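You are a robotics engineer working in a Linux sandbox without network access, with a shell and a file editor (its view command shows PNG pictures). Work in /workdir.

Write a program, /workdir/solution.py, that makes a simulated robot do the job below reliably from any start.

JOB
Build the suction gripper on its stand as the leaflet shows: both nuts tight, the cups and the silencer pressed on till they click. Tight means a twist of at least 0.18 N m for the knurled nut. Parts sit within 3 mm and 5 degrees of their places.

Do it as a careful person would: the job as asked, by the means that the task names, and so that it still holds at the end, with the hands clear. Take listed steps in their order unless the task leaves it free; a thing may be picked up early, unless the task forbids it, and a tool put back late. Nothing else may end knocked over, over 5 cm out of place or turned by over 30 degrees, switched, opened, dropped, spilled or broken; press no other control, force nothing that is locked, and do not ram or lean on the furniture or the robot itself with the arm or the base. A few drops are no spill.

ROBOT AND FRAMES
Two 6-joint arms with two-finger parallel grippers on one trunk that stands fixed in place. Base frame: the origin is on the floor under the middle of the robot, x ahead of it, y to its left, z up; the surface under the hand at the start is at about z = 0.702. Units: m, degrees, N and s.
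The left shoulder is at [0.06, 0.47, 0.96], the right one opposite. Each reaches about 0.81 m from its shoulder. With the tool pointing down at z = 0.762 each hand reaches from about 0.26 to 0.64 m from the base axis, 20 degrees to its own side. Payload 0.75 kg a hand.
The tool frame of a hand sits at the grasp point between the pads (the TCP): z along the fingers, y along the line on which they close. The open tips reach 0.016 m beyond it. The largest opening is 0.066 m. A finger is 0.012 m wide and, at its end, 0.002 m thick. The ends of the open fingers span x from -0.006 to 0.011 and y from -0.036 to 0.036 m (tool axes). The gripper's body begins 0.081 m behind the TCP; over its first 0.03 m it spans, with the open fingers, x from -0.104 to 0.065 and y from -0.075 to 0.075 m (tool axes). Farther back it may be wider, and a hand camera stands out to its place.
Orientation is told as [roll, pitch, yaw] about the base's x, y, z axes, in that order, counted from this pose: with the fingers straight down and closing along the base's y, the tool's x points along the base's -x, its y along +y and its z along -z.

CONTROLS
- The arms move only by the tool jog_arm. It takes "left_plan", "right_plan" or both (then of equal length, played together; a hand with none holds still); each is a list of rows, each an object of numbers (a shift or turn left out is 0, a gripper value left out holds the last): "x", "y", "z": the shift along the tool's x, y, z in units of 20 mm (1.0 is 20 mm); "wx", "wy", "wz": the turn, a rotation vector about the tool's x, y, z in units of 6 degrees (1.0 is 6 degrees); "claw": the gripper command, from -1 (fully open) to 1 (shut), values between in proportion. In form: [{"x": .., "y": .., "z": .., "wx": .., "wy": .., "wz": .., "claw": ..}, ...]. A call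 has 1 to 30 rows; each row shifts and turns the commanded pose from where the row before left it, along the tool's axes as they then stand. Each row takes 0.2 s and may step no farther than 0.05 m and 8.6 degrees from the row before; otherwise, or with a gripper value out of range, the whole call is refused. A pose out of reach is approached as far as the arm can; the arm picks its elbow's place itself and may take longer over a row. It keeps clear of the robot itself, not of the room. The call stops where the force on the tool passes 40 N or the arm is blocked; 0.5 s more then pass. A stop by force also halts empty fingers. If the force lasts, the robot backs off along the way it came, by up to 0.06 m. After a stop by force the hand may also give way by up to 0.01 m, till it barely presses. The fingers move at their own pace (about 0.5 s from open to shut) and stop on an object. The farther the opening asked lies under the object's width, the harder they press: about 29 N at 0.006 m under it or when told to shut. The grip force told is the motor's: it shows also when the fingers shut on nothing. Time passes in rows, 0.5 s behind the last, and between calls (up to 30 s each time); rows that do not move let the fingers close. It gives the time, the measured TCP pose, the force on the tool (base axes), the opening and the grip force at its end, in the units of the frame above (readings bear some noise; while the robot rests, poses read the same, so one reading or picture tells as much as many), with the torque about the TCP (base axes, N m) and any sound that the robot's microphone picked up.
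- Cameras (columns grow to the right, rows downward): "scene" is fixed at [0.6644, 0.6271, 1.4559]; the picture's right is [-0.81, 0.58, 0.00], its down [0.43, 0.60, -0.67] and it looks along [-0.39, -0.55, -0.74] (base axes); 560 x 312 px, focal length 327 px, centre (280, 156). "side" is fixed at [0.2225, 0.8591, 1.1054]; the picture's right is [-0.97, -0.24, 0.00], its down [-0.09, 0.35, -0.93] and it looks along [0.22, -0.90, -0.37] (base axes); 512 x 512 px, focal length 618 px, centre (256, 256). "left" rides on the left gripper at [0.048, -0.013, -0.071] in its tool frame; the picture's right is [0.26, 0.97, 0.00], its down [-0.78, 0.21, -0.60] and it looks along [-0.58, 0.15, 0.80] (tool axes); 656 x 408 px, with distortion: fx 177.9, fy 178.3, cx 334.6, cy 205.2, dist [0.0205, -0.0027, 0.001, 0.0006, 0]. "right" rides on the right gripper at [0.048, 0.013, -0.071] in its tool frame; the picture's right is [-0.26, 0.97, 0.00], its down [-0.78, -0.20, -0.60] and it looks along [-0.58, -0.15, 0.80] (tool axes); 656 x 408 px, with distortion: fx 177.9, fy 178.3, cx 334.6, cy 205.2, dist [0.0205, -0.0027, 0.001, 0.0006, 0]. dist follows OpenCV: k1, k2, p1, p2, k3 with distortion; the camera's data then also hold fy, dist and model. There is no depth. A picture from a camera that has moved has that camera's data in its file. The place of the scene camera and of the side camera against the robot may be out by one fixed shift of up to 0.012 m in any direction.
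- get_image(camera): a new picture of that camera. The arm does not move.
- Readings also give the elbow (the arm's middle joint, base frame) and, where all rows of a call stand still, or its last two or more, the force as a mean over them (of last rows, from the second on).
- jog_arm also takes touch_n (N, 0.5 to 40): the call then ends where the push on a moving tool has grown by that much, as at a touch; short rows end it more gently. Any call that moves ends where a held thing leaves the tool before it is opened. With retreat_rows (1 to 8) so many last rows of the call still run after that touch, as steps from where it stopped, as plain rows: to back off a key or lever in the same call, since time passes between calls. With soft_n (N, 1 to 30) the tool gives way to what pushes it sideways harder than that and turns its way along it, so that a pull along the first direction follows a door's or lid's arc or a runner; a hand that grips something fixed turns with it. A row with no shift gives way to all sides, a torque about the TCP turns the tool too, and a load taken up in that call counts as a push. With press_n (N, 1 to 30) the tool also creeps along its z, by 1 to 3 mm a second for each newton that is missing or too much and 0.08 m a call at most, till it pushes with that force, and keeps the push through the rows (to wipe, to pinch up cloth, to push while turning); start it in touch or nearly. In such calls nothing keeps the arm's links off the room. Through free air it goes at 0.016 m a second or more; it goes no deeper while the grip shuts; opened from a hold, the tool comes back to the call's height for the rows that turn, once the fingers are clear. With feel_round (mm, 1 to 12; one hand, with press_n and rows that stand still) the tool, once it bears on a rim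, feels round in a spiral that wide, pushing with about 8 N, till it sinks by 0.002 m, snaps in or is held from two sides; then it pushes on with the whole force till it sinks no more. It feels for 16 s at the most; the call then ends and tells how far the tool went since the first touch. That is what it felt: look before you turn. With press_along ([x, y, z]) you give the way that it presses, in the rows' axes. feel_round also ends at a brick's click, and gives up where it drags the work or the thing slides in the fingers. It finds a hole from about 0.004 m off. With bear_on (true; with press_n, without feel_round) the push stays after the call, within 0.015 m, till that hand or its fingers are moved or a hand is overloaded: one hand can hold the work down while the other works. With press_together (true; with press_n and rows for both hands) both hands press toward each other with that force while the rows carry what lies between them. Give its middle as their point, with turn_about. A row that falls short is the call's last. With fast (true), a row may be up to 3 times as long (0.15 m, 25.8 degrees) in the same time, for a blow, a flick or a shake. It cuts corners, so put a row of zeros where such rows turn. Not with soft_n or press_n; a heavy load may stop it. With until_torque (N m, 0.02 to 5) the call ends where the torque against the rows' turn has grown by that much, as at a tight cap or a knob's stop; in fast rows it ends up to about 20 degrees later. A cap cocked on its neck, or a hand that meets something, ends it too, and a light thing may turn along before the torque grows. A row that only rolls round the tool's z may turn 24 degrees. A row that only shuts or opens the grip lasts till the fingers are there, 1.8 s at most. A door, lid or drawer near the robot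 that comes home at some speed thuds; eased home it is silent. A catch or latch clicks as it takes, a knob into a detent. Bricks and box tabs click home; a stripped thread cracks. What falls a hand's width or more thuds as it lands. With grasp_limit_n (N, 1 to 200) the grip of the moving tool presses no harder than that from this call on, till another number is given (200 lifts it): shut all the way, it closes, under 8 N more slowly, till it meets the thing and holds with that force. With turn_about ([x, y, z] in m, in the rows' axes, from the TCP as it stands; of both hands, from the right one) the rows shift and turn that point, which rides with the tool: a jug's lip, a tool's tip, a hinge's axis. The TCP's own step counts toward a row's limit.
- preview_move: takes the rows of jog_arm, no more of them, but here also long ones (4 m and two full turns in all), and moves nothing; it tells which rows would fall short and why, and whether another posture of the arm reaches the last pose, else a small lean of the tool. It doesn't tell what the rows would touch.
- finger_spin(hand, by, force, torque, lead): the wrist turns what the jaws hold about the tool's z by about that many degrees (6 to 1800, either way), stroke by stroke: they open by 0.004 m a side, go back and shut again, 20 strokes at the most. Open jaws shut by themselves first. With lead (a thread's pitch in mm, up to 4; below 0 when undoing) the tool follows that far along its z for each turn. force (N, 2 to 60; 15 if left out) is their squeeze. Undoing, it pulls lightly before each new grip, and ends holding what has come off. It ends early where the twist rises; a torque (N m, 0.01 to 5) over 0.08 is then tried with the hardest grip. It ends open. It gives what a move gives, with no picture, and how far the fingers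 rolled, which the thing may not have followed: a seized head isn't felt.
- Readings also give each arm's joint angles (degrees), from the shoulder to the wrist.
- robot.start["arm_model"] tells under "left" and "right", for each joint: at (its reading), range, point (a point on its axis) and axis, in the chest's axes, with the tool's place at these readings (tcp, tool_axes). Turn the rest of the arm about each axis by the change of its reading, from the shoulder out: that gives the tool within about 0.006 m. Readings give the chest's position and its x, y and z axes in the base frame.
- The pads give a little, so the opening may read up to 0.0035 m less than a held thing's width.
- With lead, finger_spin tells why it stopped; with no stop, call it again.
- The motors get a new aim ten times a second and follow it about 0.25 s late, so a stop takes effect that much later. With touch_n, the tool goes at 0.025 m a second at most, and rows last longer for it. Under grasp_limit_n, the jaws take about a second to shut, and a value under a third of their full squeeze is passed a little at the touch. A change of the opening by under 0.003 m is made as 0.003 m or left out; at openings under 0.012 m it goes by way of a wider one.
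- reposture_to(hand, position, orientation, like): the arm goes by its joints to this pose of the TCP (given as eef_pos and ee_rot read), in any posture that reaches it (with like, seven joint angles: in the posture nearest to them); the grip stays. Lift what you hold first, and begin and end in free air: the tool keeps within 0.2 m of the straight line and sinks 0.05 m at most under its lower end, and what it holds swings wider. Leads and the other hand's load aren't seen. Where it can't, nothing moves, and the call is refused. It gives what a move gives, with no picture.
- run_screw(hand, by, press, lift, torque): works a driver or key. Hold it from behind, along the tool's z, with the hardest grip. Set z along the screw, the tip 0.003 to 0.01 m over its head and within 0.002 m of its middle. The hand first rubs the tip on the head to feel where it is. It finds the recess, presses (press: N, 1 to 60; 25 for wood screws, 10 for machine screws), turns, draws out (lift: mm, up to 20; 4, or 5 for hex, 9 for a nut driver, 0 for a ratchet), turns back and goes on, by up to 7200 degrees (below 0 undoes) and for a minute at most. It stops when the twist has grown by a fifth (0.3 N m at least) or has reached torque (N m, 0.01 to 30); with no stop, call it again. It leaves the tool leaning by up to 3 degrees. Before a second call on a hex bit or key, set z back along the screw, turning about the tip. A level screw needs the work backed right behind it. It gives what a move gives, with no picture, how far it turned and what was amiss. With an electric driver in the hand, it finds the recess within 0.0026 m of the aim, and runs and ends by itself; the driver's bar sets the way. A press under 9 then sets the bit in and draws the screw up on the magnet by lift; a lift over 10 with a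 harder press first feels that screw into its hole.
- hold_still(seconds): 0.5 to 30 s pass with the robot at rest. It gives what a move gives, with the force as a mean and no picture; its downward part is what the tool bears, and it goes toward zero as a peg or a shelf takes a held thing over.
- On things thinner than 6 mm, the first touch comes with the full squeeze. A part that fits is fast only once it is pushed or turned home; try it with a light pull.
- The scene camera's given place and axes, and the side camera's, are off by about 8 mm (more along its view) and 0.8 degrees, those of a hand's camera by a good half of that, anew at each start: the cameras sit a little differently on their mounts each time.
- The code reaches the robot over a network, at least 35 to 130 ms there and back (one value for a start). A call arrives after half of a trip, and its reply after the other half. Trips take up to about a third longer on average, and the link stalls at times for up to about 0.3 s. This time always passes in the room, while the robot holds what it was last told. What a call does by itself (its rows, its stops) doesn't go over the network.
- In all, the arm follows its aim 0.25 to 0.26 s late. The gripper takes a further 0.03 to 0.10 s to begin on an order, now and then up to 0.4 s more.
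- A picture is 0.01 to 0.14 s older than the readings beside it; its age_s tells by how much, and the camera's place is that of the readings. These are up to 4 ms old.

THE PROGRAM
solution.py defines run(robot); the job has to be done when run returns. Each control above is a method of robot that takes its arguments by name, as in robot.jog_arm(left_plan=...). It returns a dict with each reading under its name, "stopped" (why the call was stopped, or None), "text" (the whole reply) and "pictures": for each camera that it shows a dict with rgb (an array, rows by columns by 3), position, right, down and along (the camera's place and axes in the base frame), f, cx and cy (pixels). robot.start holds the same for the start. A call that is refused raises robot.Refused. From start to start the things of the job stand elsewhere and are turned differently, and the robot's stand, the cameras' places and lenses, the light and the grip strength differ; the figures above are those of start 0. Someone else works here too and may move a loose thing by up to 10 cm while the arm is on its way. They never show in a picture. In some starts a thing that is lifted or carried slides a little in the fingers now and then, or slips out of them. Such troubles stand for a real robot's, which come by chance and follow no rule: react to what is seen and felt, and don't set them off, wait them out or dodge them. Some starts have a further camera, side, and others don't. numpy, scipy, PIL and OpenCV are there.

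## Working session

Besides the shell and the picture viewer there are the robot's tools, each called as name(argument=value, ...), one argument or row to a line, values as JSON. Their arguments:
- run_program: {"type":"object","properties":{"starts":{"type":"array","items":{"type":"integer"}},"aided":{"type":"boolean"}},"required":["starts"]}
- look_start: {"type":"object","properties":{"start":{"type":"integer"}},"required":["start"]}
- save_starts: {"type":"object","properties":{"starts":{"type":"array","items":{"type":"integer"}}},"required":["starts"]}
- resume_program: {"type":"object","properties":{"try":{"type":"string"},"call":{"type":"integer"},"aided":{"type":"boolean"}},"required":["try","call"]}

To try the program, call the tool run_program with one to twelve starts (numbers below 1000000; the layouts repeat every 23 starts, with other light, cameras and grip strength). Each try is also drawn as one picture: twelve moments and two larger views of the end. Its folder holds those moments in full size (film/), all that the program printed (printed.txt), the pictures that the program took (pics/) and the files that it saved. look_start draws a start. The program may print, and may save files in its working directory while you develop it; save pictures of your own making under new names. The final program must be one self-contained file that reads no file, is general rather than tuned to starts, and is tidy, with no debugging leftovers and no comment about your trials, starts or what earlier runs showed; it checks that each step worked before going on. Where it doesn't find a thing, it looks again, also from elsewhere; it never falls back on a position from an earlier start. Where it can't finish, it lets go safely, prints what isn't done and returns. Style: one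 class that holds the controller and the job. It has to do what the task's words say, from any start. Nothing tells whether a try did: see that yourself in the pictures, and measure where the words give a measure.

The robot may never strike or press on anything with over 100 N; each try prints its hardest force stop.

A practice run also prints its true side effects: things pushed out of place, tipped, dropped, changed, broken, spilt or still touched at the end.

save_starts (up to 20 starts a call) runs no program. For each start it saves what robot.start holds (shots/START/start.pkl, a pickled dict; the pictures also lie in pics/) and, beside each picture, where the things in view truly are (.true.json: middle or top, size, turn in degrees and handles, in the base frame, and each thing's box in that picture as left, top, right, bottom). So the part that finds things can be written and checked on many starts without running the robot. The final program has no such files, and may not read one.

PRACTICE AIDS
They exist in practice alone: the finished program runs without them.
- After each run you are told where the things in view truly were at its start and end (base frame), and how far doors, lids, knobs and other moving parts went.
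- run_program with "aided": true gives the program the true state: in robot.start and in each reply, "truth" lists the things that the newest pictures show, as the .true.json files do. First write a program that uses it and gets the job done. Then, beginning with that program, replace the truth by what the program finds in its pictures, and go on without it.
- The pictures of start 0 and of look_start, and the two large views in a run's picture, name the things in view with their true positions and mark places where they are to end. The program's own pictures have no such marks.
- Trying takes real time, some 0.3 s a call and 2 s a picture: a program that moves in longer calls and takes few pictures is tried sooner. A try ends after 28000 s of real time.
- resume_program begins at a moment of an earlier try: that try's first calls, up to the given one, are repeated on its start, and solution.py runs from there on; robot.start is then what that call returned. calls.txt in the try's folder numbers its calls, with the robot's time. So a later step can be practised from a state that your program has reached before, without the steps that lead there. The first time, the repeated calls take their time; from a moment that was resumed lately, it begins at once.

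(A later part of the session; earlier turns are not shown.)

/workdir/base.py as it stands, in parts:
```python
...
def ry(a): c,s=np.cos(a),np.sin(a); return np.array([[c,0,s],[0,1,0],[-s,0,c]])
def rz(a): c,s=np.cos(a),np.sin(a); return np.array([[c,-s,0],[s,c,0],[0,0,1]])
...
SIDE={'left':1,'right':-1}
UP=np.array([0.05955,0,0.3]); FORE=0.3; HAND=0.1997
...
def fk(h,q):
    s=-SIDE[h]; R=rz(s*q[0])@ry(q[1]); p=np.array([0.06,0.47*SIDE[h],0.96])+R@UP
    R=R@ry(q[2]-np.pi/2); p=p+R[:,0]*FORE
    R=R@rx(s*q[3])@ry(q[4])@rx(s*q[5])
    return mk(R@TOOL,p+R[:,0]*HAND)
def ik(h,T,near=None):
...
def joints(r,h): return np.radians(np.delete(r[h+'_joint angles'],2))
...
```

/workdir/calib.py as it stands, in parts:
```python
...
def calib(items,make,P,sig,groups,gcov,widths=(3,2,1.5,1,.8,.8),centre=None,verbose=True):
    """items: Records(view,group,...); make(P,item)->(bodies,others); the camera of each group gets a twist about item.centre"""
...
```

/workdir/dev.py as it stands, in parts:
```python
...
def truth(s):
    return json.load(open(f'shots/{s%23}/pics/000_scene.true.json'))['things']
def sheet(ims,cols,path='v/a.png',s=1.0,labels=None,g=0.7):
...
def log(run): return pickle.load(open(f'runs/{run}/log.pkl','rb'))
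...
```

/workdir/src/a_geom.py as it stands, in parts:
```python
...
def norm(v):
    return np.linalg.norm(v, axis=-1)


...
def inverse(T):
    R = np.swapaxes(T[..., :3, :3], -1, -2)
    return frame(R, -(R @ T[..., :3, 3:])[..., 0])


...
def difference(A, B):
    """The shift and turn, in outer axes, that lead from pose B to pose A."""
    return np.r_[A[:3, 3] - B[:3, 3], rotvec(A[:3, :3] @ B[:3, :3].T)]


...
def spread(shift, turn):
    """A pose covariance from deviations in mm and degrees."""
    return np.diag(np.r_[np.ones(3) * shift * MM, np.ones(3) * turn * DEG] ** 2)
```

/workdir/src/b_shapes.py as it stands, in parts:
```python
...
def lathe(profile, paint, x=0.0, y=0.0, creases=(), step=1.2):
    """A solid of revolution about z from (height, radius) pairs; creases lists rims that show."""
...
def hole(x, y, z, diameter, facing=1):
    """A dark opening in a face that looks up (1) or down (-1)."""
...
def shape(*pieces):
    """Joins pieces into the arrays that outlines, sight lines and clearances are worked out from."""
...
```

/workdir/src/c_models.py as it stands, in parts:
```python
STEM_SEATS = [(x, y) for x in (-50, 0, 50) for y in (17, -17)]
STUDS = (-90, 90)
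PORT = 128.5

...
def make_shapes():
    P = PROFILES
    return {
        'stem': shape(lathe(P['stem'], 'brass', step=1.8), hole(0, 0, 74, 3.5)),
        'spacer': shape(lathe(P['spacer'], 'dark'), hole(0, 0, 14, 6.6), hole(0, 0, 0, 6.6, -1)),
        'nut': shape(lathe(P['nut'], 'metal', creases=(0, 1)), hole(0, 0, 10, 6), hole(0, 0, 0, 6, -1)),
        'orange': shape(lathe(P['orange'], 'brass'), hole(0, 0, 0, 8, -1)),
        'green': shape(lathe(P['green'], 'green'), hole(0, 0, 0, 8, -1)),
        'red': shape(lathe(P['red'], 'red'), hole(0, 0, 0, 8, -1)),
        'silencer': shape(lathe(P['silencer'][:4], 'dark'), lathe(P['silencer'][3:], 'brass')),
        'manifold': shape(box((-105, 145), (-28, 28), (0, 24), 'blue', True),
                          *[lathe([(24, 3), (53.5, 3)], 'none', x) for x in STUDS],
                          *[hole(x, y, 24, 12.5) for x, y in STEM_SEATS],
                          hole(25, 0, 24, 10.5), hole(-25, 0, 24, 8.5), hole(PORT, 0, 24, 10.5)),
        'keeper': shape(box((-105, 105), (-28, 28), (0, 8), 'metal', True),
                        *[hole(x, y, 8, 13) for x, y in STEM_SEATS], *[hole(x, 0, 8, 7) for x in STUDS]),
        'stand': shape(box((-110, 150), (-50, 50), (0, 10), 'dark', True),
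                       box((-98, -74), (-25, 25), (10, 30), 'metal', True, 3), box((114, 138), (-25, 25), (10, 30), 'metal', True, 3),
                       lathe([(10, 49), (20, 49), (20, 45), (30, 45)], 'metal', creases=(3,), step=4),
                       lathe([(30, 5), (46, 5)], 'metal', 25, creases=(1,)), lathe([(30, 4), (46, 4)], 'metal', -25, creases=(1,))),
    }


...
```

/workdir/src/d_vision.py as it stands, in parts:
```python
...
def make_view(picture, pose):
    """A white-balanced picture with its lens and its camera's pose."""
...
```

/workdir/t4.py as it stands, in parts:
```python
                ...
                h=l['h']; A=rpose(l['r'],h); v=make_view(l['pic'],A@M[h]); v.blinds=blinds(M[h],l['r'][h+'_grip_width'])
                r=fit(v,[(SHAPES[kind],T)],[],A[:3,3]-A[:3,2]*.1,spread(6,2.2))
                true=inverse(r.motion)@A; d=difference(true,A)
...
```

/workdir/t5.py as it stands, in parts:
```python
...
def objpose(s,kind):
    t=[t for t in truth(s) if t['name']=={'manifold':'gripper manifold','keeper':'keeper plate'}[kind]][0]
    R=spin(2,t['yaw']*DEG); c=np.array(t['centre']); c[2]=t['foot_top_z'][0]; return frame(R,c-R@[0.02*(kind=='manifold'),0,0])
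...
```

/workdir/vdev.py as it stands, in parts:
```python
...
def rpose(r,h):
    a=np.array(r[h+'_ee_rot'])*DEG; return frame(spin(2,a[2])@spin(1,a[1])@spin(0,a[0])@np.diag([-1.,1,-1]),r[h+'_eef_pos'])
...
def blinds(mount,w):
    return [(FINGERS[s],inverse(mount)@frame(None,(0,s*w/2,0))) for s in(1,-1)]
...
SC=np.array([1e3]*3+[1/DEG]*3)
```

```bash
cd /workdir && python3 - <<'EOF'
s=open('src/c_models.py').read()
a=s.index("        'manifold': shape("); b=s.index("        'keeper': shape(")
s=s[:a]+"""        'manifold': shape(box((-104.8, 144.8), (-27.8, 27.8), (0.5, 22), 'blue', True),
                          *[lathe([(22, 3), (53.5, 3)], 'none', x) for x in STUDS],
                          *[hole(x, y, 22, 12.15) for x, y in STEM_SEATS],
                          hole(25, 0, 22, 10), hole(-25, 0, 22, 8.15), hole(PORT, 0, 22, 9.8)),
"""+s[b:]
s=s.replace("PORT = 128.5","PORT = 128")
open('src/c_models.py','w').write(s)
EOF
sed -i 's/spread(6,2.2))/spread(6,3))/' t4.py; python3 t4.py >/dev/null
cat > t6.py <<'EOF'
from vdev import *
import base
res=pickle.load(open('loc.pkl','rb'))
def jac(h,q):
    T=base.fk(h,q); return np.array([difference(base.fk(h,q+1e-6*e),T)/1e-6 for e in np.eye(6)]).T
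def grav(h,q):
    # gravity torque per joint for point masses
    def U(q):
        s=-base.SIDE[h]; R=base.rz(s*q[0])@base.ry(q[1]); e=R@base.UP; R=R@base.ry(q[2]-np.pi/2); w=e+R[:,0]*.3; T=base.fk(h,q)
        return 9.81*(1.2*e[2]/2+1.0*(e[2]+w[2])/2+.4*w[2]+.8*(w[2]+T[2,2]*.09))
    return np.array([(U(q+1e-6*e)-U(q))/1e-6 for e in np.eye(6)])
for s in(0,4,19):
  L=log(f'004_start{s}')
  for h in('left','right'):
    R=[r for r in res if r['s']==s and r['h']==h and r['share']>.88 and r['count']>120]
    for mode in('off','off+grav','off+grav+back'):
        rows=[];ys=[];raw=[]
        for r in R:
            q=base.ik(h,r['A'],r['q']); J=jac(h,q); g=grav(h,q); qc=base.ik(h,r['cmd'],q)
            d=difference(r['true'],r['A']); p=r['A'][:3,3]
            O=np.zeros((6,4)); O[:3,:3]=np.eye(3); O[:3,3]=np.cross(UP,p-[.42,.27 if h=='left' else -.2,0]); O[5,3]=1
            X=np.c_[J,O]; sg=[3*DEG]*6+[.5*MM]*3+[.3*DEG]
            if 'grav' in mode: X=np.c_[X,-J*g]; sg+=[.3*DEG]*3+[1.5*DEG]*3
            if 'back' in mode: X=np.c_[X,-J*np.sign(qc-q)]; sg+=[.3*DEG]*6
            A=np.eye(6); A[:3,3:]=-np.cross(np.eye(3),p-r['c']).T*1; A[:3,3:]=np.array([np.cross(e,p-r['c']) for e in np.eye(3)]).T
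            C=A@r['cov']@A.T+spread(.3,.08); W=np.linalg.inv(np.linalg.cholesky(C))
            rows.append(W@X); ys.append(W@d); raw.append((X,d))
        sg=np.array(sg); X=np.vstack(rows+[np.diag(1/sg)]); y=np.r_[np.concatenate(ys),0*sg]
        x=np.linalg.lstsq(X,y,rcond=None)[0]
        print(s,h,mode,len(R),'chi %.2f'%np.sqrt(np.mean((X@x-y)[:6*len(R)]**2)),'rms',np.sqrt(np.mean([(a@x-b)**2 for a,b in raw],0))*SC,'off',x[:6]/DEG,x[10:]/DEG)
EOF
python3 t6.py
```

```text
0 left off 16 chi 2.51 rms [0.85 6.23 2.96 1.9  0.23 0.06] off [-1.42  0.52 -0.57  3.27  1.45  4.53] []
0 left off+grav 16 chi 2.49 rms [0.84 6.22 2.95 1.89 0.23 0.06] off [-1.41  0.88 -0.73  3.26  1.47  4.52] [ 0.   -0.03  0.    0.05 -0.01  0.  ]
0 left off+grav+back 16 chi 2.48 rms [0.82 6.2  2.93 1.89 0.23 0.06] off [-1.39  0.81 -0.68  3.24  1.48  4.53] [ 0.   -0.02 -0.01  0.    0.07  0.    0.    0.02 -0.01  0.01 -0.03 -0.02]
0 right off 12 chi 1.16 rms [0.32 1.02 0.99 0.34 0.18 0.1 ] off [ 0.82 -0.27  0.39 -0.41 -2.51  0.4 ] []
0 right off+grav 12 chi 1.13 rms [0.41 1.11 1.17 0.4  0.17 0.09] off [ 0.86 -1.03  0.75 -0.45 -2.52  0.41] [ 0.    0.05 -0.01  0.28 -0.17  0.  ]
0 right off+grav+back 12 chi 1.07 rms [0.43 0.99 1.03 0.36 0.16 0.09] off [ 0.83 -1.01  0.65 -0.4  -2.49  0.39] [-0.    0.05  0.01  0.2  -0.18 -0.   -0.03 -0.04 -0.02 -0.   -0.03  0.01]
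4 left off 16 chi 2.48 rms [1.48 6.97 3.29 2.07 0.42 0.13] off [ 0.44  0.17 -0.18 -0.64 -0.56 -1.97] []
4 left off+grav 16 chi 2.47 rms [1.47 6.95 3.29 2.08 0.41 0.14] off [ 0.44 -0.26 -0.07 -0.65 -0.6  -1.96] [0.   0.04 0.01 0.01 0.1  0.  ]
4 left off+grav+back 16 chi 2.44 rms [1.45 6.94 3.35 2.08 0.42 0.14] off [ 0.43 -0.1  -0.22 -0.6  -0.64 -1.95] [-0.    0.01  0.06  0.07  0.06 -0.    0.02 -0.04 -0.01  0.04 -0.02 -0.05]
4 right off 14 chi 1.09 rms [0.53 0.83 1.24 0.36 0.21 0.14] off [ 0.21 -0.14  0.23 -0.91 -0.1  -3.08] []
4 right off+grav 14 chi 1.01 rms [0.61 0.82 1.19 0.36 0.2  0.12] off [ 0.19 -0.    0.28 -0.87 -0.14 -3.04] [-0.   -0.01 -0.02 -0.8  -0.    0.  ]
4 right off+grav+back 14 chi 0.95 rms [0.58 0.81 1.15 0.35 0.19 0.11] off [ 0.19 -0.    0.23 -0.86 -0.12 -3.06] [-0.   -0.01 -0.01 -0.7   0.09 -0.   -0.01 -0.04 -0.02 -0.01 -0.03 -0.04]
19 left off 16 chi 2.23 rms [0.69 3.27 2.24 1.3  0.5  0.11] off [ 0.92  0.46 -0.44 -2.82  0.47 -1.15] []
19 left off+grav 16 chi 2.20 rms [0.7  3.31 2.25 1.27 0.49 0.11] off [ 0.93  0.62 -0.48 -2.84  0.48 -1.15] [-0.   -0.01 -0.02 -0.07  0.35  0.  ]
19 left off+grav+back 16 chi 2.18 rms [0.73 3.32 2.27 1.27 0.48 0.11] off [ 0.95  0.66 -0.53 -2.83  0.49 -1.12] [ 0.   -0.01 -0.01 -0.13  0.29  0.    0.01  0.   -0.    0.03  0.04  0.01]
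19 right off 14 chi 1.58 rms [0.7  1.   2.49 0.51 0.38 0.16] off [ 1.11 -0.16  0.29 -1.66 -1.65  1.58] []
19 right off+grav 14 chi 1.51 rms [0.61 1.12 2.34 0.5  0.36 0.15] off [ 1.09 -0.68  1.13 -1.63 -1.47  1.64] [ 0.    0.05 -0.22  0.19 -0.09  0.  ]
19 right off+grav+back 14 chi 1.48 rms [0.64 1.08 2.29 0.49 0.36 0.17] off [ 1.1  -0.86  1.22 -1.61 -1.51  1.59] [ 0.    0.06 -0.22  0.2  -0.08 -0.   -0.02  0.05  0.03 -0.02 -0.   -0.02]
```

```bash
cd /workdir && cat > t7.py <<'EOF'
from vdev import *
import base
from t5 import objpose,logs
res=pickle.load(open('loc.pkl','rb'))
def jac(h,q):
    T=base.fk(h,q); return np.array([difference(base.fk(h,q+1e-6*e),T)/1e-6 for e in np.eye(6)]).T
def grav(h,q):
    def U(q):
        s=-base.SIDE[h]; R=base.rz(s*q[0])@base.ry(q[1]); e=R@base.UP; R=R@base.ry(q[2]-np.pi/2); w=e+R[:,0]*.3; T=base.fk(h,q)
        return 9.81*(1.2*e[2]/2+1.0*(e[2]+w[2])/2+.4*w[2]+.8*(w[2]+T[2,2]*.09))
    return np.array([(U(q+1e-6*e)-U(q))/1e-6 for e in np.eye(6)])
def solve(R,h,mode):
    x=None
    for it in range(6):
        rows=[];ys=[];raw=[]
        for r in R:
            q=base.ik(h,r['A'],r['q']); g=grav(h,q); qc=base.ik(h,r['cmd'],q); r['qq']=q
            q1=q if x is None else q+x[:6]; J=jac(h,q1)
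            d=difference(r['true'],base.fk(h,q1))+J@(q1-q); p=r['A'][:3,3]
            O=np.zeros((6,4)); O[:3,:3]=np.eye(3); O[:3,3]=np.cross(UP,p-[.42,.27 if h=='left' else -.2,0]); O[5,3]=1
            X=np.c_[J,O]; sg=[3*DEG]*6+[.5*MM]*3+[.3*DEG]
            if 'grav' in mode: X=np.c_[X,-J*g]; sg+=[.3*DEG]*3+[1.5*DEG]*3
            if 'back' in mode: X=np.c_[X,-J*np.sign(qc-q)]; sg+=[.3*DEG]*6
            if 'mount' in mode: Rr=r['A'][:3,:3]; X=np.c_[X,np.kron(np.eye(2),Rr)]; sg+=[1*MM]*3+[.4*DEG]*3
            A=np.eye(6); A[:3,3:]=np.array([np.cross(e,p-r['c']) for e in np.eye(3)]).T
            C=A@r['cov']@A.T+spread(.2,.05); W=np.linalg.inv(np.linalg.cholesky(C))
            if x is not None: r['chi']=norm(W@(X@x-d))/6**.5; W=W/np.sqrt(1+(r['chi']/2)**2); r['res']=X@x-d
            rows.append(W@X); ys.append(W@d)
        sg=np.array(sg); X=np.vstack(rows+[np.diag(1/sg)]); y=np.r_[np.concatenate(ys),0*sg]
        x=np.linalg.lstsq(X,y,rcond=None)[0]
    return x
if __name__=='__main__':
 for s in(0,4,19):
  for h in('left','right'):
    A=[r for r in res if r['s']==s and r['h']==h]; R=[r for r in A if r['share']>.88 and r['count']>120]
    x=solve(R,h,''); kind='manifold' if h=='left' else 'keeper'
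    for r in A:
        l=logs[s][r['i']]; T=base.fk(h,base.ik(h,r['A'],r['q'])+x[:6]); v=make_view(l['pic'],T@r['M']); v.blinds=blinds(r['M'],l['r'][h+'_grip_width'])
        f=fit(v,[(SHAPES[kind],objpose(s,kind))],[],r['c'],spread(2,.6),coarse=False); T=inverse(f.motion)@T; v.T=T@r['M']
        f=fit(v,[(SHAPES[kind],objpose(s,kind))],[],r['c'],spread(10,3),coarse=False)
        r.update(true=inverse(f.motion)@T,cov=f.cov,share=f.share,count=f.count)
    R=[r for r in A if r['share']>.88 and r['count']>120]
    for mode in('','grav','grav back','grav mount'):
        x=solve(R,h,mode); print(s,h,mode,len(R),'chi',np.percentile([r['chi'] for r in R],[50,90]),'rms',np.sqrt(np.mean([r['res']**2 for r in R],0))*SC,'off',x[:6]/DEG,x[10:16]/DEG,x[16:]*(SC if 'mount' in mode else 1/DEG))
 pickle.dump(res,open('loc.pkl','wb'))
EOF
python3 t7.py
```

```text
0 left  16 chi [0.94 4.1 ] rms [0.97 6.74 3.11 2.04 0.34 0.07] off [-1.49  0.26 -0.33  3.36  1.33  4.49] [] []
0 left grav 16 chi [0.9  4.09] rms [0.97 6.74 3.12 2.03 0.33 0.07] off [-1.48  0.53 -0.47  3.35  1.35  4.48] [-0.   -0.02  0.01 -0.03 -0.14  0.  ] []
0 left grav back 16 chi [0.9  4.07] rms [0.98 6.74 3.12 2.03 0.33 0.07] off [-1.48  0.51 -0.47  3.34  1.35  4.45] [ 0.   -0.02  0.   -0.08 -0.06  0.  ] [ 0.01  0.03  0.01  0.01  0.01 -0.01]
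0 left grav mount 16 chi [0.72 4.18] rms [0.95 6.79 3.15 2.06 0.33 0.07] off [-1.49  0.61 -0.59  3.35  1.34  4.31] [ 0.   -0.03  0.03 -0.26 -0.34  0.  ] [-0.24  0.22 -0.85  0.08 -0.05 -0.12]
0 right  15 chi [1.32 2.19] rms [0.54 0.97 1.49 0.39 0.26 0.13] off [ 0.82 -0.19  0.25 -0.45 -2.44  0.38] [] []
0 right grav 15 chi [1.24 2.39] rms [0.57 1.04 1.79 0.44 0.26 0.13] off [ 0.86 -0.79  0.51 -0.49 -2.47  0.42] [-0.    0.04  0.   -0.01 -0.15  0.  ] []
0 right grav back 15 chi [1.3  1.96] rms [0.66 0.95 1.61 0.4  0.25 0.14] off [ 0.83 -0.77  0.51 -0.43 -2.42  0.39] [ 0.    0.03  0.   -0.05 -0.16  0.  ] [-0.03 -0.04 -0.01  0.01 -0.02 -0.  ]
0 right grav mount 15 chi [1.24 1.53] rms [0.56 0.82 1.76 0.39 0.22 0.12] off [ 0.89 -0.64  0.47 -0.48 -2.4   0.21] [-0.    0.03 -0.01  0.02 -0.24  0.  ] [-0.31 -0.44 -0.44 -0.15 -0.1   0.18]
4 left  16 chi [1.27 5.58] rms [1.83 9.41 5.08 2.83 0.59 0.14] off [ 0.42  0.13 -0.16 -0.62 -0.57 -1.92] [] []
4 left grav 16 chi [1.25 5.62] rms [1.84 9.39 5.03 2.85 0.59 0.13] off [ 0.4  -0.36  0.22 -0.59 -0.58 -1.89] [-0.    0.04 -0.05  0.14  0.12  0.  ] []
4 left grav back 16 chi [1.13 5.67] rms [1.88 9.38 5.02 2.86 0.59 0.14] off [ 0.39 -0.4   0.14 -0.58 -0.59 -1.89] [-0.    0.05 -0.03  0.15 -0.02  0.  ] [ 0.   -0.01 -0.03  0.   -0.01 -0.02]
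4 left grav mount 16 chi [1.06 5.65] rms [1.83 9.37 5.02 2.86 0.6  0.12] off [ 0.39 -0.07 -0.09 -0.59 -0.51 -1.89] [-0.    0.03 -0.01  0.01 -0.09 -0.  ] [ 0.37 -0.11 -1.07 -0.01 -0.19  0.04]
4 right  14 chi [1.35 1.88] rms [0.49 0.99 1.32 0.41 0.19 0.14] off [ 0.2  -0.11  0.22 -0.9  -0.1  -3.1 ] [] []
4 right grav 14 chi [1.25 1.62] rms [0.58 0.99 1.28 0.41 0.2  0.11] off [ 0.19 -0.04  0.26 -0.87 -0.16 -3.02] [ 0.   -0.01 -0.01 -0.82  0.03  0.  ] []
4 right grav back 14 chi [1.1  1.52] rms [0.55 0.98 1.24 0.4  0.19 0.1 ] off [ 0.2  -0.04  0.22 -0.87 -0.14 -3.04] [ 0.   -0.01 -0.01 -0.68  0.14  0.  ] [-0.01 -0.04 -0.02 -0.01 -0.03 -0.04]
4 right grav mount 14 chi [0.96 1.62] rms [0.51 0.91 1.22 0.41 0.16 0.1 ] off [ 0.2   0.1   0.19 -0.91 -0.08 -2.95] [-0.   -0.01 -0.01 -0.58 -0.05 -0.  ] [-0.3  -0.09 -0.39 -0.14 -0.07 -0.05]
19 left  16 chi [1.18 4.99] rms [0.8  3.75 2.6  1.48 0.55 0.1 ] off [ 0.95  0.35 -0.4  -2.8   0.5  -1.03] [] []
19 left grav 16 chi [1.16 4.94] rms [0.82 3.8  2.62 1.47 0.54 0.1 ] off [ 0.94  0.28 -0.34 -2.8   0.5  -1.06] [-0.    0.01 -0.01 -0.13  0.24  0.  ] []
19 left grav back 16 chi [1.06 4.88] rms [0.84 3.82 2.65 1.46 0.54 0.11] off [ 0.95  0.3  -0.36 -2.79  0.51 -1.04] [-0.    0.01 -0.01 -0.19  0.26 -0.  ] [-0.    0.01  0.    0.04  0.03  0.  ]
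19 left grav mount 16 chi [0.85 4.99] rms [0.84 3.81 2.67 1.49 0.55 0.1 ] off [ 0.94  0.44 -0.45 -2.81  0.53 -0.91] [ 0.   -0.    0.    0.01  0.06  0.  ] [-0.    0.   -0.46  0.04 -0.15  0.11]
19 right  14 chi [1.19 3.43] rms [0.57 0.85 2.64 0.51 0.37 0.15] off [ 1.09 -0.1   0.29 -1.71 -1.7   1.53] [] []
19 right grav 14 chi [1.12 3.47] rms [0.55 0.92 2.56 0.51 0.35 0.15] off [ 1.09 -0.58  0.85 -1.71 -1.61  1.61] [ 0.    0.04 -0.12  0.31 -0.19  0.  ] []
19 right grav back 14 chi [1.1  3.19] rms [0.58 0.92 2.54 0.5  0.35 0.16] off [ 1.1  -0.66  0.81 -1.68 -1.63  1.54] [-0.    0.04 -0.1   0.35 -0.13 -0.  ] [-0.02  0.02  0.01 -0.02 -0.01 -0.  ]
19 right grav mount 14 chi [1.07 3.52] rms [0.51 0.88 2.56 0.5  0.37 0.14] off [ 1.09 -0.59  0.84 -1.75 -1.53  1.56] [-0.    0.04 -0.12  0.26 -0.14  0.  ] [-0.12  0.15  0.09 -0.08 -0.11  0.11]
```

```bash
cd /workdir
python3 - <<'EOF'
from vdev import *
import base
for run in('005_start0','005_start8'):
    L=log(run)
    for k in range(6):
        E=[l for l in L if l.get('tag')=='fric' and l['k']==k]
        Q=np.array([base.ik('right',rpose(l['r'],'right')) for l in E])/DEG; C=np.array([base.ik('right',l['cmd']) for l in E])/DEG
        print(run,k,'cmd-q',(C-Q)[:,k],' others move',np.ptp(np.delete(Q,k,1),axis=0))
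for run in('004_start0','004_start4','004_start19'):
    L=log(run)
    for h in('left','right'):
        E=[l for l in L if l['kind']=='pic' and l['h']==h and l['tag']!='claw']
        Q=np.array([base.ik(h,rpose(l['r'],h)) for l in E])/DEG; C=np.array([base.ik(h,l['cmd']) for l in E])/DEG
        d=np.diff(C,axis=0); e=(C-Q)[1:]
        print(run,h,'lag+',[('%.2f(%.2f)'%(e[d[:,j]>2,j].mean(),e[d[:,j]>2,j].std())) for j in range(6)],'\n           lag-',[('%.2f(%.2f)'%(e[d[:,j]<-2,j].mean(),e[d[:,j]<-2,j].std())) for j in range(6)])
EOF
tail -25 runs/005_start0/printed.txt | cut -c1-200 | head -12
```

```text
005_start0 0 cmd-q [ 0.17 -0.16 -0.15  0.08 -0.2  -0.21 -0.35 -0.34 -0.04  0.26  0.38  0.37  0.29  0.55]  others move [0.12 0.21 0.61 0.44 0.49]
005_start0 1 cmd-q [ 1.07  0.58  0.3   0.01 -0.29 -0.55 -0.74 -0.72 -0.47 -0.14  0.26  0.55  0.63  0.58]  others move [0.34 0.23 0.79 0.6  0.77]
005_start0 2 cmd-q [ 0.54  0.21 -0.11 -0.5  -0.57 -0.54 -0.43 -0.47 -0.17  0.16  0.48  0.7   0.67  0.42]  others move [0.14 0.14 0.65 0.46 0.7 ]
005_start0 3 cmd-q [-0.13 -0.51 -0.22 -0.52 -0.41 -0.76 -0.85 -0.94 -0.64 -0.42 -0.56 -0.3   0.   -0.37]  others move [0.07 0.1  0.27 0.43 0.59]
005_start0 4 cmd-q [ 0.51 -0.06 -0.34  0.13 -0.29 -0.43 -0.04 -0.34 -0.04  0.12  0.36  0.03  0.14  0.49]  others move [0.06 0.08 0.12 0.55 0.34]
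005_start0 5 cmd-q [ 1.12  0.81  0.52  0.28  0.04 -0.23  0.75  0.49  0.8  -0.2   0.25  0.55  0.83  1.13]  others move [0.07 0.08 0.1  1.02 0.53]
005_start8 0 cmd-q [ 0.25 -0.06 -0.25 -0.36 -0.28 -0.32 -0.22 -0.32  0.    0.07  0.06  0.25  0.06  0.21]  others move [0.23 0.35 0.82 0.73 0.85]
005_start8 1 cmd-q [ 0.49  0.19 -0.11 -0.44 -0.72 -1.04 -1.07 -0.9  -0.61 -0.28  0.02  0.32  0.52  0.49]  others move [0.09 0.13 0.75 0.57 0.59]
005_start8 2 cmd-q [ 0.68  0.34  0.06 -0.27 -0.57 -0.49 -0.33 -0.41 -0.14  0.18  0.24  0.21  0.45  0.39]  others move [0.06 0.12 0.5  0.81 0.5 ]
005_start8 3 cmd-q [-0.28 -0.48  0.18 -0.21 -0.13 -0.43 -0.14 -0.43 -0.13  0.11  0.32  0.33  0.53  0.19]  others move [0.12 0.1  0.22 0.51 0.66]
005_start8 4 cmd-q [ 0.27 -0.28  0.03 -0.3  -0.47 -0.47 -0.34 -0.12  0.32  0.3  -0.23 -0.09  0.26 -0.09]  others move [0.06 0.1  0.24 0.67 0.49]
005_start8 5 cmd-q [ 0.38 -0.12 -0.42 -0.62 -0.92 -0.07 -0.34 -0.72 -0.26  0.05  0.4   0.34  0.39  0.64]  others move [0.08 0.09 0.13 0.46 0.7 ]
004_start0 left lag+ ['0.30(0.08)', '0.36(0.23)', '0.45(0.21)', '0.06(0.40)', '0.03(0.20)', '0.25(0.21)'] 
           lag- ['-0.30(0.14)', '-0.61(0.24)', '-0.27(0.21)', '-0.08(0.20)', '-0.34(0.25)', '-0.43(0.47)']
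004_start0 right lag+ ['0.18(0.14)', '0.24(0.37)', '0.54(0.23)', '-0.44(0.28)', '-0.16(0.27)', '0.47(0.18)'] 
           lag- ['-0.15(0.10)', '-0.77(0.39)', '-0.18(0.70)', '-0.43(0.32)', '-0.26(0.11)', '-0.11(0.30)']
004_start4 left lag+ ['0.31(0.14)', '0.47(0.09)', '0.41(0.17)', '0.59(0.42)', '-0.04(0.27)', '0.14(0.25)'] 
           lag- ['-0.23(0.14)', '-0.61(0.14)', '-0.44(0.20)', '0.18(0.30)', '-0.20(0.21)', '-0.53(0.37)']
004_start4 right lag+ ['0.30(0.10)', '0.31(0.31)', '0.55(0.23)', '-0.61(0.38)', '0.04(0.40)', '0.59(0.39)'] 
           lag- ['-0.14(0.07)', '-0.80(0.32)', '-0.34(0.56)', '-0.60(0.44)', '-0.03(0.21)', '-0.07(0.28)']
004_start19 left lag+ ['0.27(0.13)', '0.42(0.18)', '0.40(0.26)', '0.23(0.16)', '0.19(0.27)', '0.18(0.25)'] 
           lag- ['-0.33(0.14)', '-0.43(0.19)', '-0.37(0.13)', '0.22(0.49)', '0.06(0.26)', '-0.60(0.52)']
004_start19 right lag+ ['0.11(0.13)', '0.35(0.22)', '0.43(0.26)', '-0.19(0.21)', '-0.17(0.20)', '0.43(0.23)'] 
           lag- ['-0.26(0.11)', '-0.83(0.26)', '-0.17(0.34)', '-0.50(0.38)', '-0.19(0.25)', '-0.08(0.21)']
126.0 [0.3987, -0.2019, 0.886] [-0.2, -19.3, 20.1] [1.8, -0.3, 1.6]
129.6 [0.3988, -0.2023, 0.8854] [-0.3, -19.2, 20.1] [1.0, 0.6, 1.4]
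133.2 [0.3984, -0.2026, 0.8848] [-0.3, -19.1, 20.1] [-0.6, -0.6, 0.5]
time_s: 133.2
left_eef_pos: [0.3597, 0.5473, 0.8488]
left_ee_rot: [-0.7, 20.0, -0.3]
left_wrist_force: [-0.8, -0.2, -0.7]
left_mean force: [-0.08, 0.02, 0.07]
left_moment: [0.02, -0.01, -0.08]
left_grip_width: 0.0659
left_grip_force: 0.1
left_joint angles: [-12.2, 17.3, 0.0, 112.5, -3.8, 69.9, -10.5]
```

```bash
cd /workdir && python3 - <<'EOF'
from vdev import *
import base
for s in range(23):
    r=pickle.load(open(f'shots/{s}/start.pkl','rb')); tr=truth(s)
    e=[(rpose(r,h)[:3,3]-base.fk(h,base.joints(r,h))[:3,3])*1e3 for h in('left','right')]
    C=np.array([t['centre'] for t in tr]); m=[t for t in tr if 'manif' in t['name']]; k=[t for t in tr if 'keeper' in t['name']]
    print(s,r['chest position'],np.round(np.abs(e).max(),1),len(tr),'x',C[:,0].min(),C[:,0].max(),'y',C[:,1].min(),C[:,1].max(),[(t['centre'][:2],t['yaw'],t['foot_top_z'][0]) for t in m+k])
print(r['arm_model']['left'])
EOF
```

```text
0 [-0.0, 0.0002, 0.96] 0.3 16 x 0.27 0.524 y -0.35 0.414 [([0.422, 0.272], 0.0, 0.702), ([0.431, -0.184], -3.0, 0.716)]
1 [0.0, -0.0001, 0.96] 0.3 16 x 0.313 0.55 y -0.356 0.415 [([0.435, 0.234], 3.0, 0.702), ([0.49, -0.172], 0.0, 0.716)]
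2 [-0.0, -0.0, 0.9599] 0.4 16 x 0.312 0.526 y -0.407 0.329 [([0.455, 0.176], 0.0, 0.702), ([0.49, -0.272], 0.0, 0.716)]
3 [-0.0002, -0.0, 0.96] 0.3 16 x 0.316 0.551 y -0.216 0.367 [([0.456, 0.22], -4.0, 0.702), ([0.489, -0.216], 2.0, 0.716)]
4 [0.0001, -0.0001, 0.9601] 0.5 16 x 0.256 0.527 y -0.322 0.427 [([0.422, 0.263], -7.0, 0.702), ([0.434, -0.192], -3.0, 0.716)]
5 [-0.0001, 0.0, 0.9598] 0.5 16 x 0.383 0.642 y -0.414 0.433 [([0.536, 0.433], 1.0, 0.702), ([0.483, -0.303], -1.0, 0.716)]
6 [-0.0, 0.0002, 0.96] 0.4 16 x 0.362 0.646 y -0.401 0.378 [([0.503, 0.189], 7.0, 0.702), ([0.571, -0.26], 6.0, 0.716)]
7 [-0.0003, -0.0002, 0.96] 0.4 16 x 0.363 0.596 y -0.409 0.313 [([0.496, 0.157], 8.0, 0.702), ([0.532, -0.285], -3.0, 0.716)]
8 [0.0001, -0.0001, 0.9599] 0.5 16 x 0.316 0.58 y -0.362 0.406 [([0.405, 0.146], 57.0, 0.702), ([0.49, -0.225], -6.0, 0.716)]
9 [-0.0, 0.0, 0.9599] 0.4 16 x 0.253 0.453 y -0.327 0.397 [([0.282, 0.158], 96.0, 0.702), ([0.386, -0.174], 0.0, 0.716)]
10 [-0.0, -0.0001, 0.9601] 0.4 16 x 0.252 0.48 y -0.454 0.307 [([0.401, 0.123], 19.0, 0.702), ([0.462, -0.333], -3.0, 0.716)]
11 [0.0001, -0.0, 0.9598] 0.4 16 x 0.264 0.525 y -0.464 0.3 [([0.413, 0.135], -10.0, 0.702), ([0.44, -0.322], 0.0, 0.716)]
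12 [0.0001, 0.0002, 0.96] 0.2 16 x 0.271 0.547 y -0.422 0.339 [([0.333, 0.105], 110.0, 0.702), ([0.44, -0.272], 0.0, 0.716)]
13 [-0.0, -0.0, 0.96] 0.6 16 x 0.256 0.477 y -0.428 0.353 [([0.322, 0.089], 72.0, 0.702), ([0.433, -0.263], 6.0, 0.716)]
14 [0.0002, -0.0002, 0.9599] 0.7 16 x 0.297 0.517 y -0.508 0.196 [([0.476, 0.033], -4.0, 0.702), ([0.424, -0.43], 2.0, 0.716)]
15 [0.0001, 0.0001, 0.9599] 0.6 16 x 0.26 0.481 y -0.397 0.382 [([0.344, 0.107], 97.0, 0.702), ([0.418, -0.171], 3.0, 0.716)]
16 [0.0001, -0.0, 0.96] 0.4 16 x 0.308 0.585 y -0.331 0.352 [([0.47, 0.203], 1.0, 0.702), ([0.49, -0.222], 0.0, 0.716)]
17 [-0.0001, -0.0001, 0.96] 0.3 16 x 0.305 0.515 y -0.24 0.453 [([0.438, 0.297], -8.0, 0.702), ([0.508, -0.127], 0.0, 0.716)]
18 [-0.0001, 0.0002, 0.96] 0.5 16 x 0.245 0.506 y -0.34 0.264 [([0.37, 0.09], -177.0, 0.702), ([0.431, -0.331], 2.0, 0.716)]
19 [0.0, -0.0001, 0.9599] 0.3 16 x 0.289 0.501 y -0.275 0.431 [([0.388, 0.268], 6.0, 0.702), ([0.435, -0.176], 0.0, 0.716)]
20 [0.0002, 0.0001, 0.96] 0.6 16 x 0.307 0.535 y -0.359 0.326 [([0.438, 0.188], -180.0, 0.702), ([0.492, -0.225], -2.0, 0.716)]
21 [-0.0, -0.0, 0.9599] 0.4 16 x 0.21 0.445 y -0.374 0.409 [([0.323, 0.209], -5.0, 0.702), ([0.395, -0.23], -3.0, 0.716)]
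22 [-0.0002, -0.0, 0.9601] 0.2 16 x 0.344 0.573 y -0.48 0.209 [([0.484, 0.031], 31.0, 0.702), ([0.558, -0.376], 7.0, 0.716)]
{'at': [45.93, 28.53, 0.0, 68.68, 0.02, 84.14, 45.69], 'range': [[-175.0, 175.0], [-104.0, 70.0], [0.0, 0.0], [2.0, 178.0], [-175.0, 175.0], [-105.0, 126.0], [-175.0, 175.0]], 'point': [[0.06, 0.47, -0.0481], [0.06, 0.47, 0.0], [0.06, 0.47, 0.0], [0.1961, 0.3295, 0.2351], [0.3341, 0.1869, 0.21], [0.4031, 0.1156, 0.1975], [0.4013, 0.1174, 0.0928]], 'axis': [[0.0, 0.0, -1.0], [0.7185, 0.6955, 0.0], [0.0, 0.0, 0.0], [0.7185, 0.6955, 0.0], [-0.69, 0.7128, 0.1255], [0.7185, 0.6955, -0.0003], [0.0166, -0.0167, 0.9997]], 'slides': [False, False, False, False, False, False, False], 'tcp': [0.3998, 0.1189, -0.0022], 'tool_axes': [[-0.9999, 0.0033, 0.0159], [0.0035, 0.9999, 0.0167], [-0.0158, 0.0167, -0.9997]]}
```

```bash
cd /workdir && python3 - <<'EOF'
from vdev import *
L=[l for l in log('004_start4') if l['kind']=='pic' and l['tag']=='keep']
sheet([L[i]['pic']['rgb'] for i in (8,10,11,12,13,15)],3,'v/b.png',1.0)
EOF
```

```text
(no output)
```

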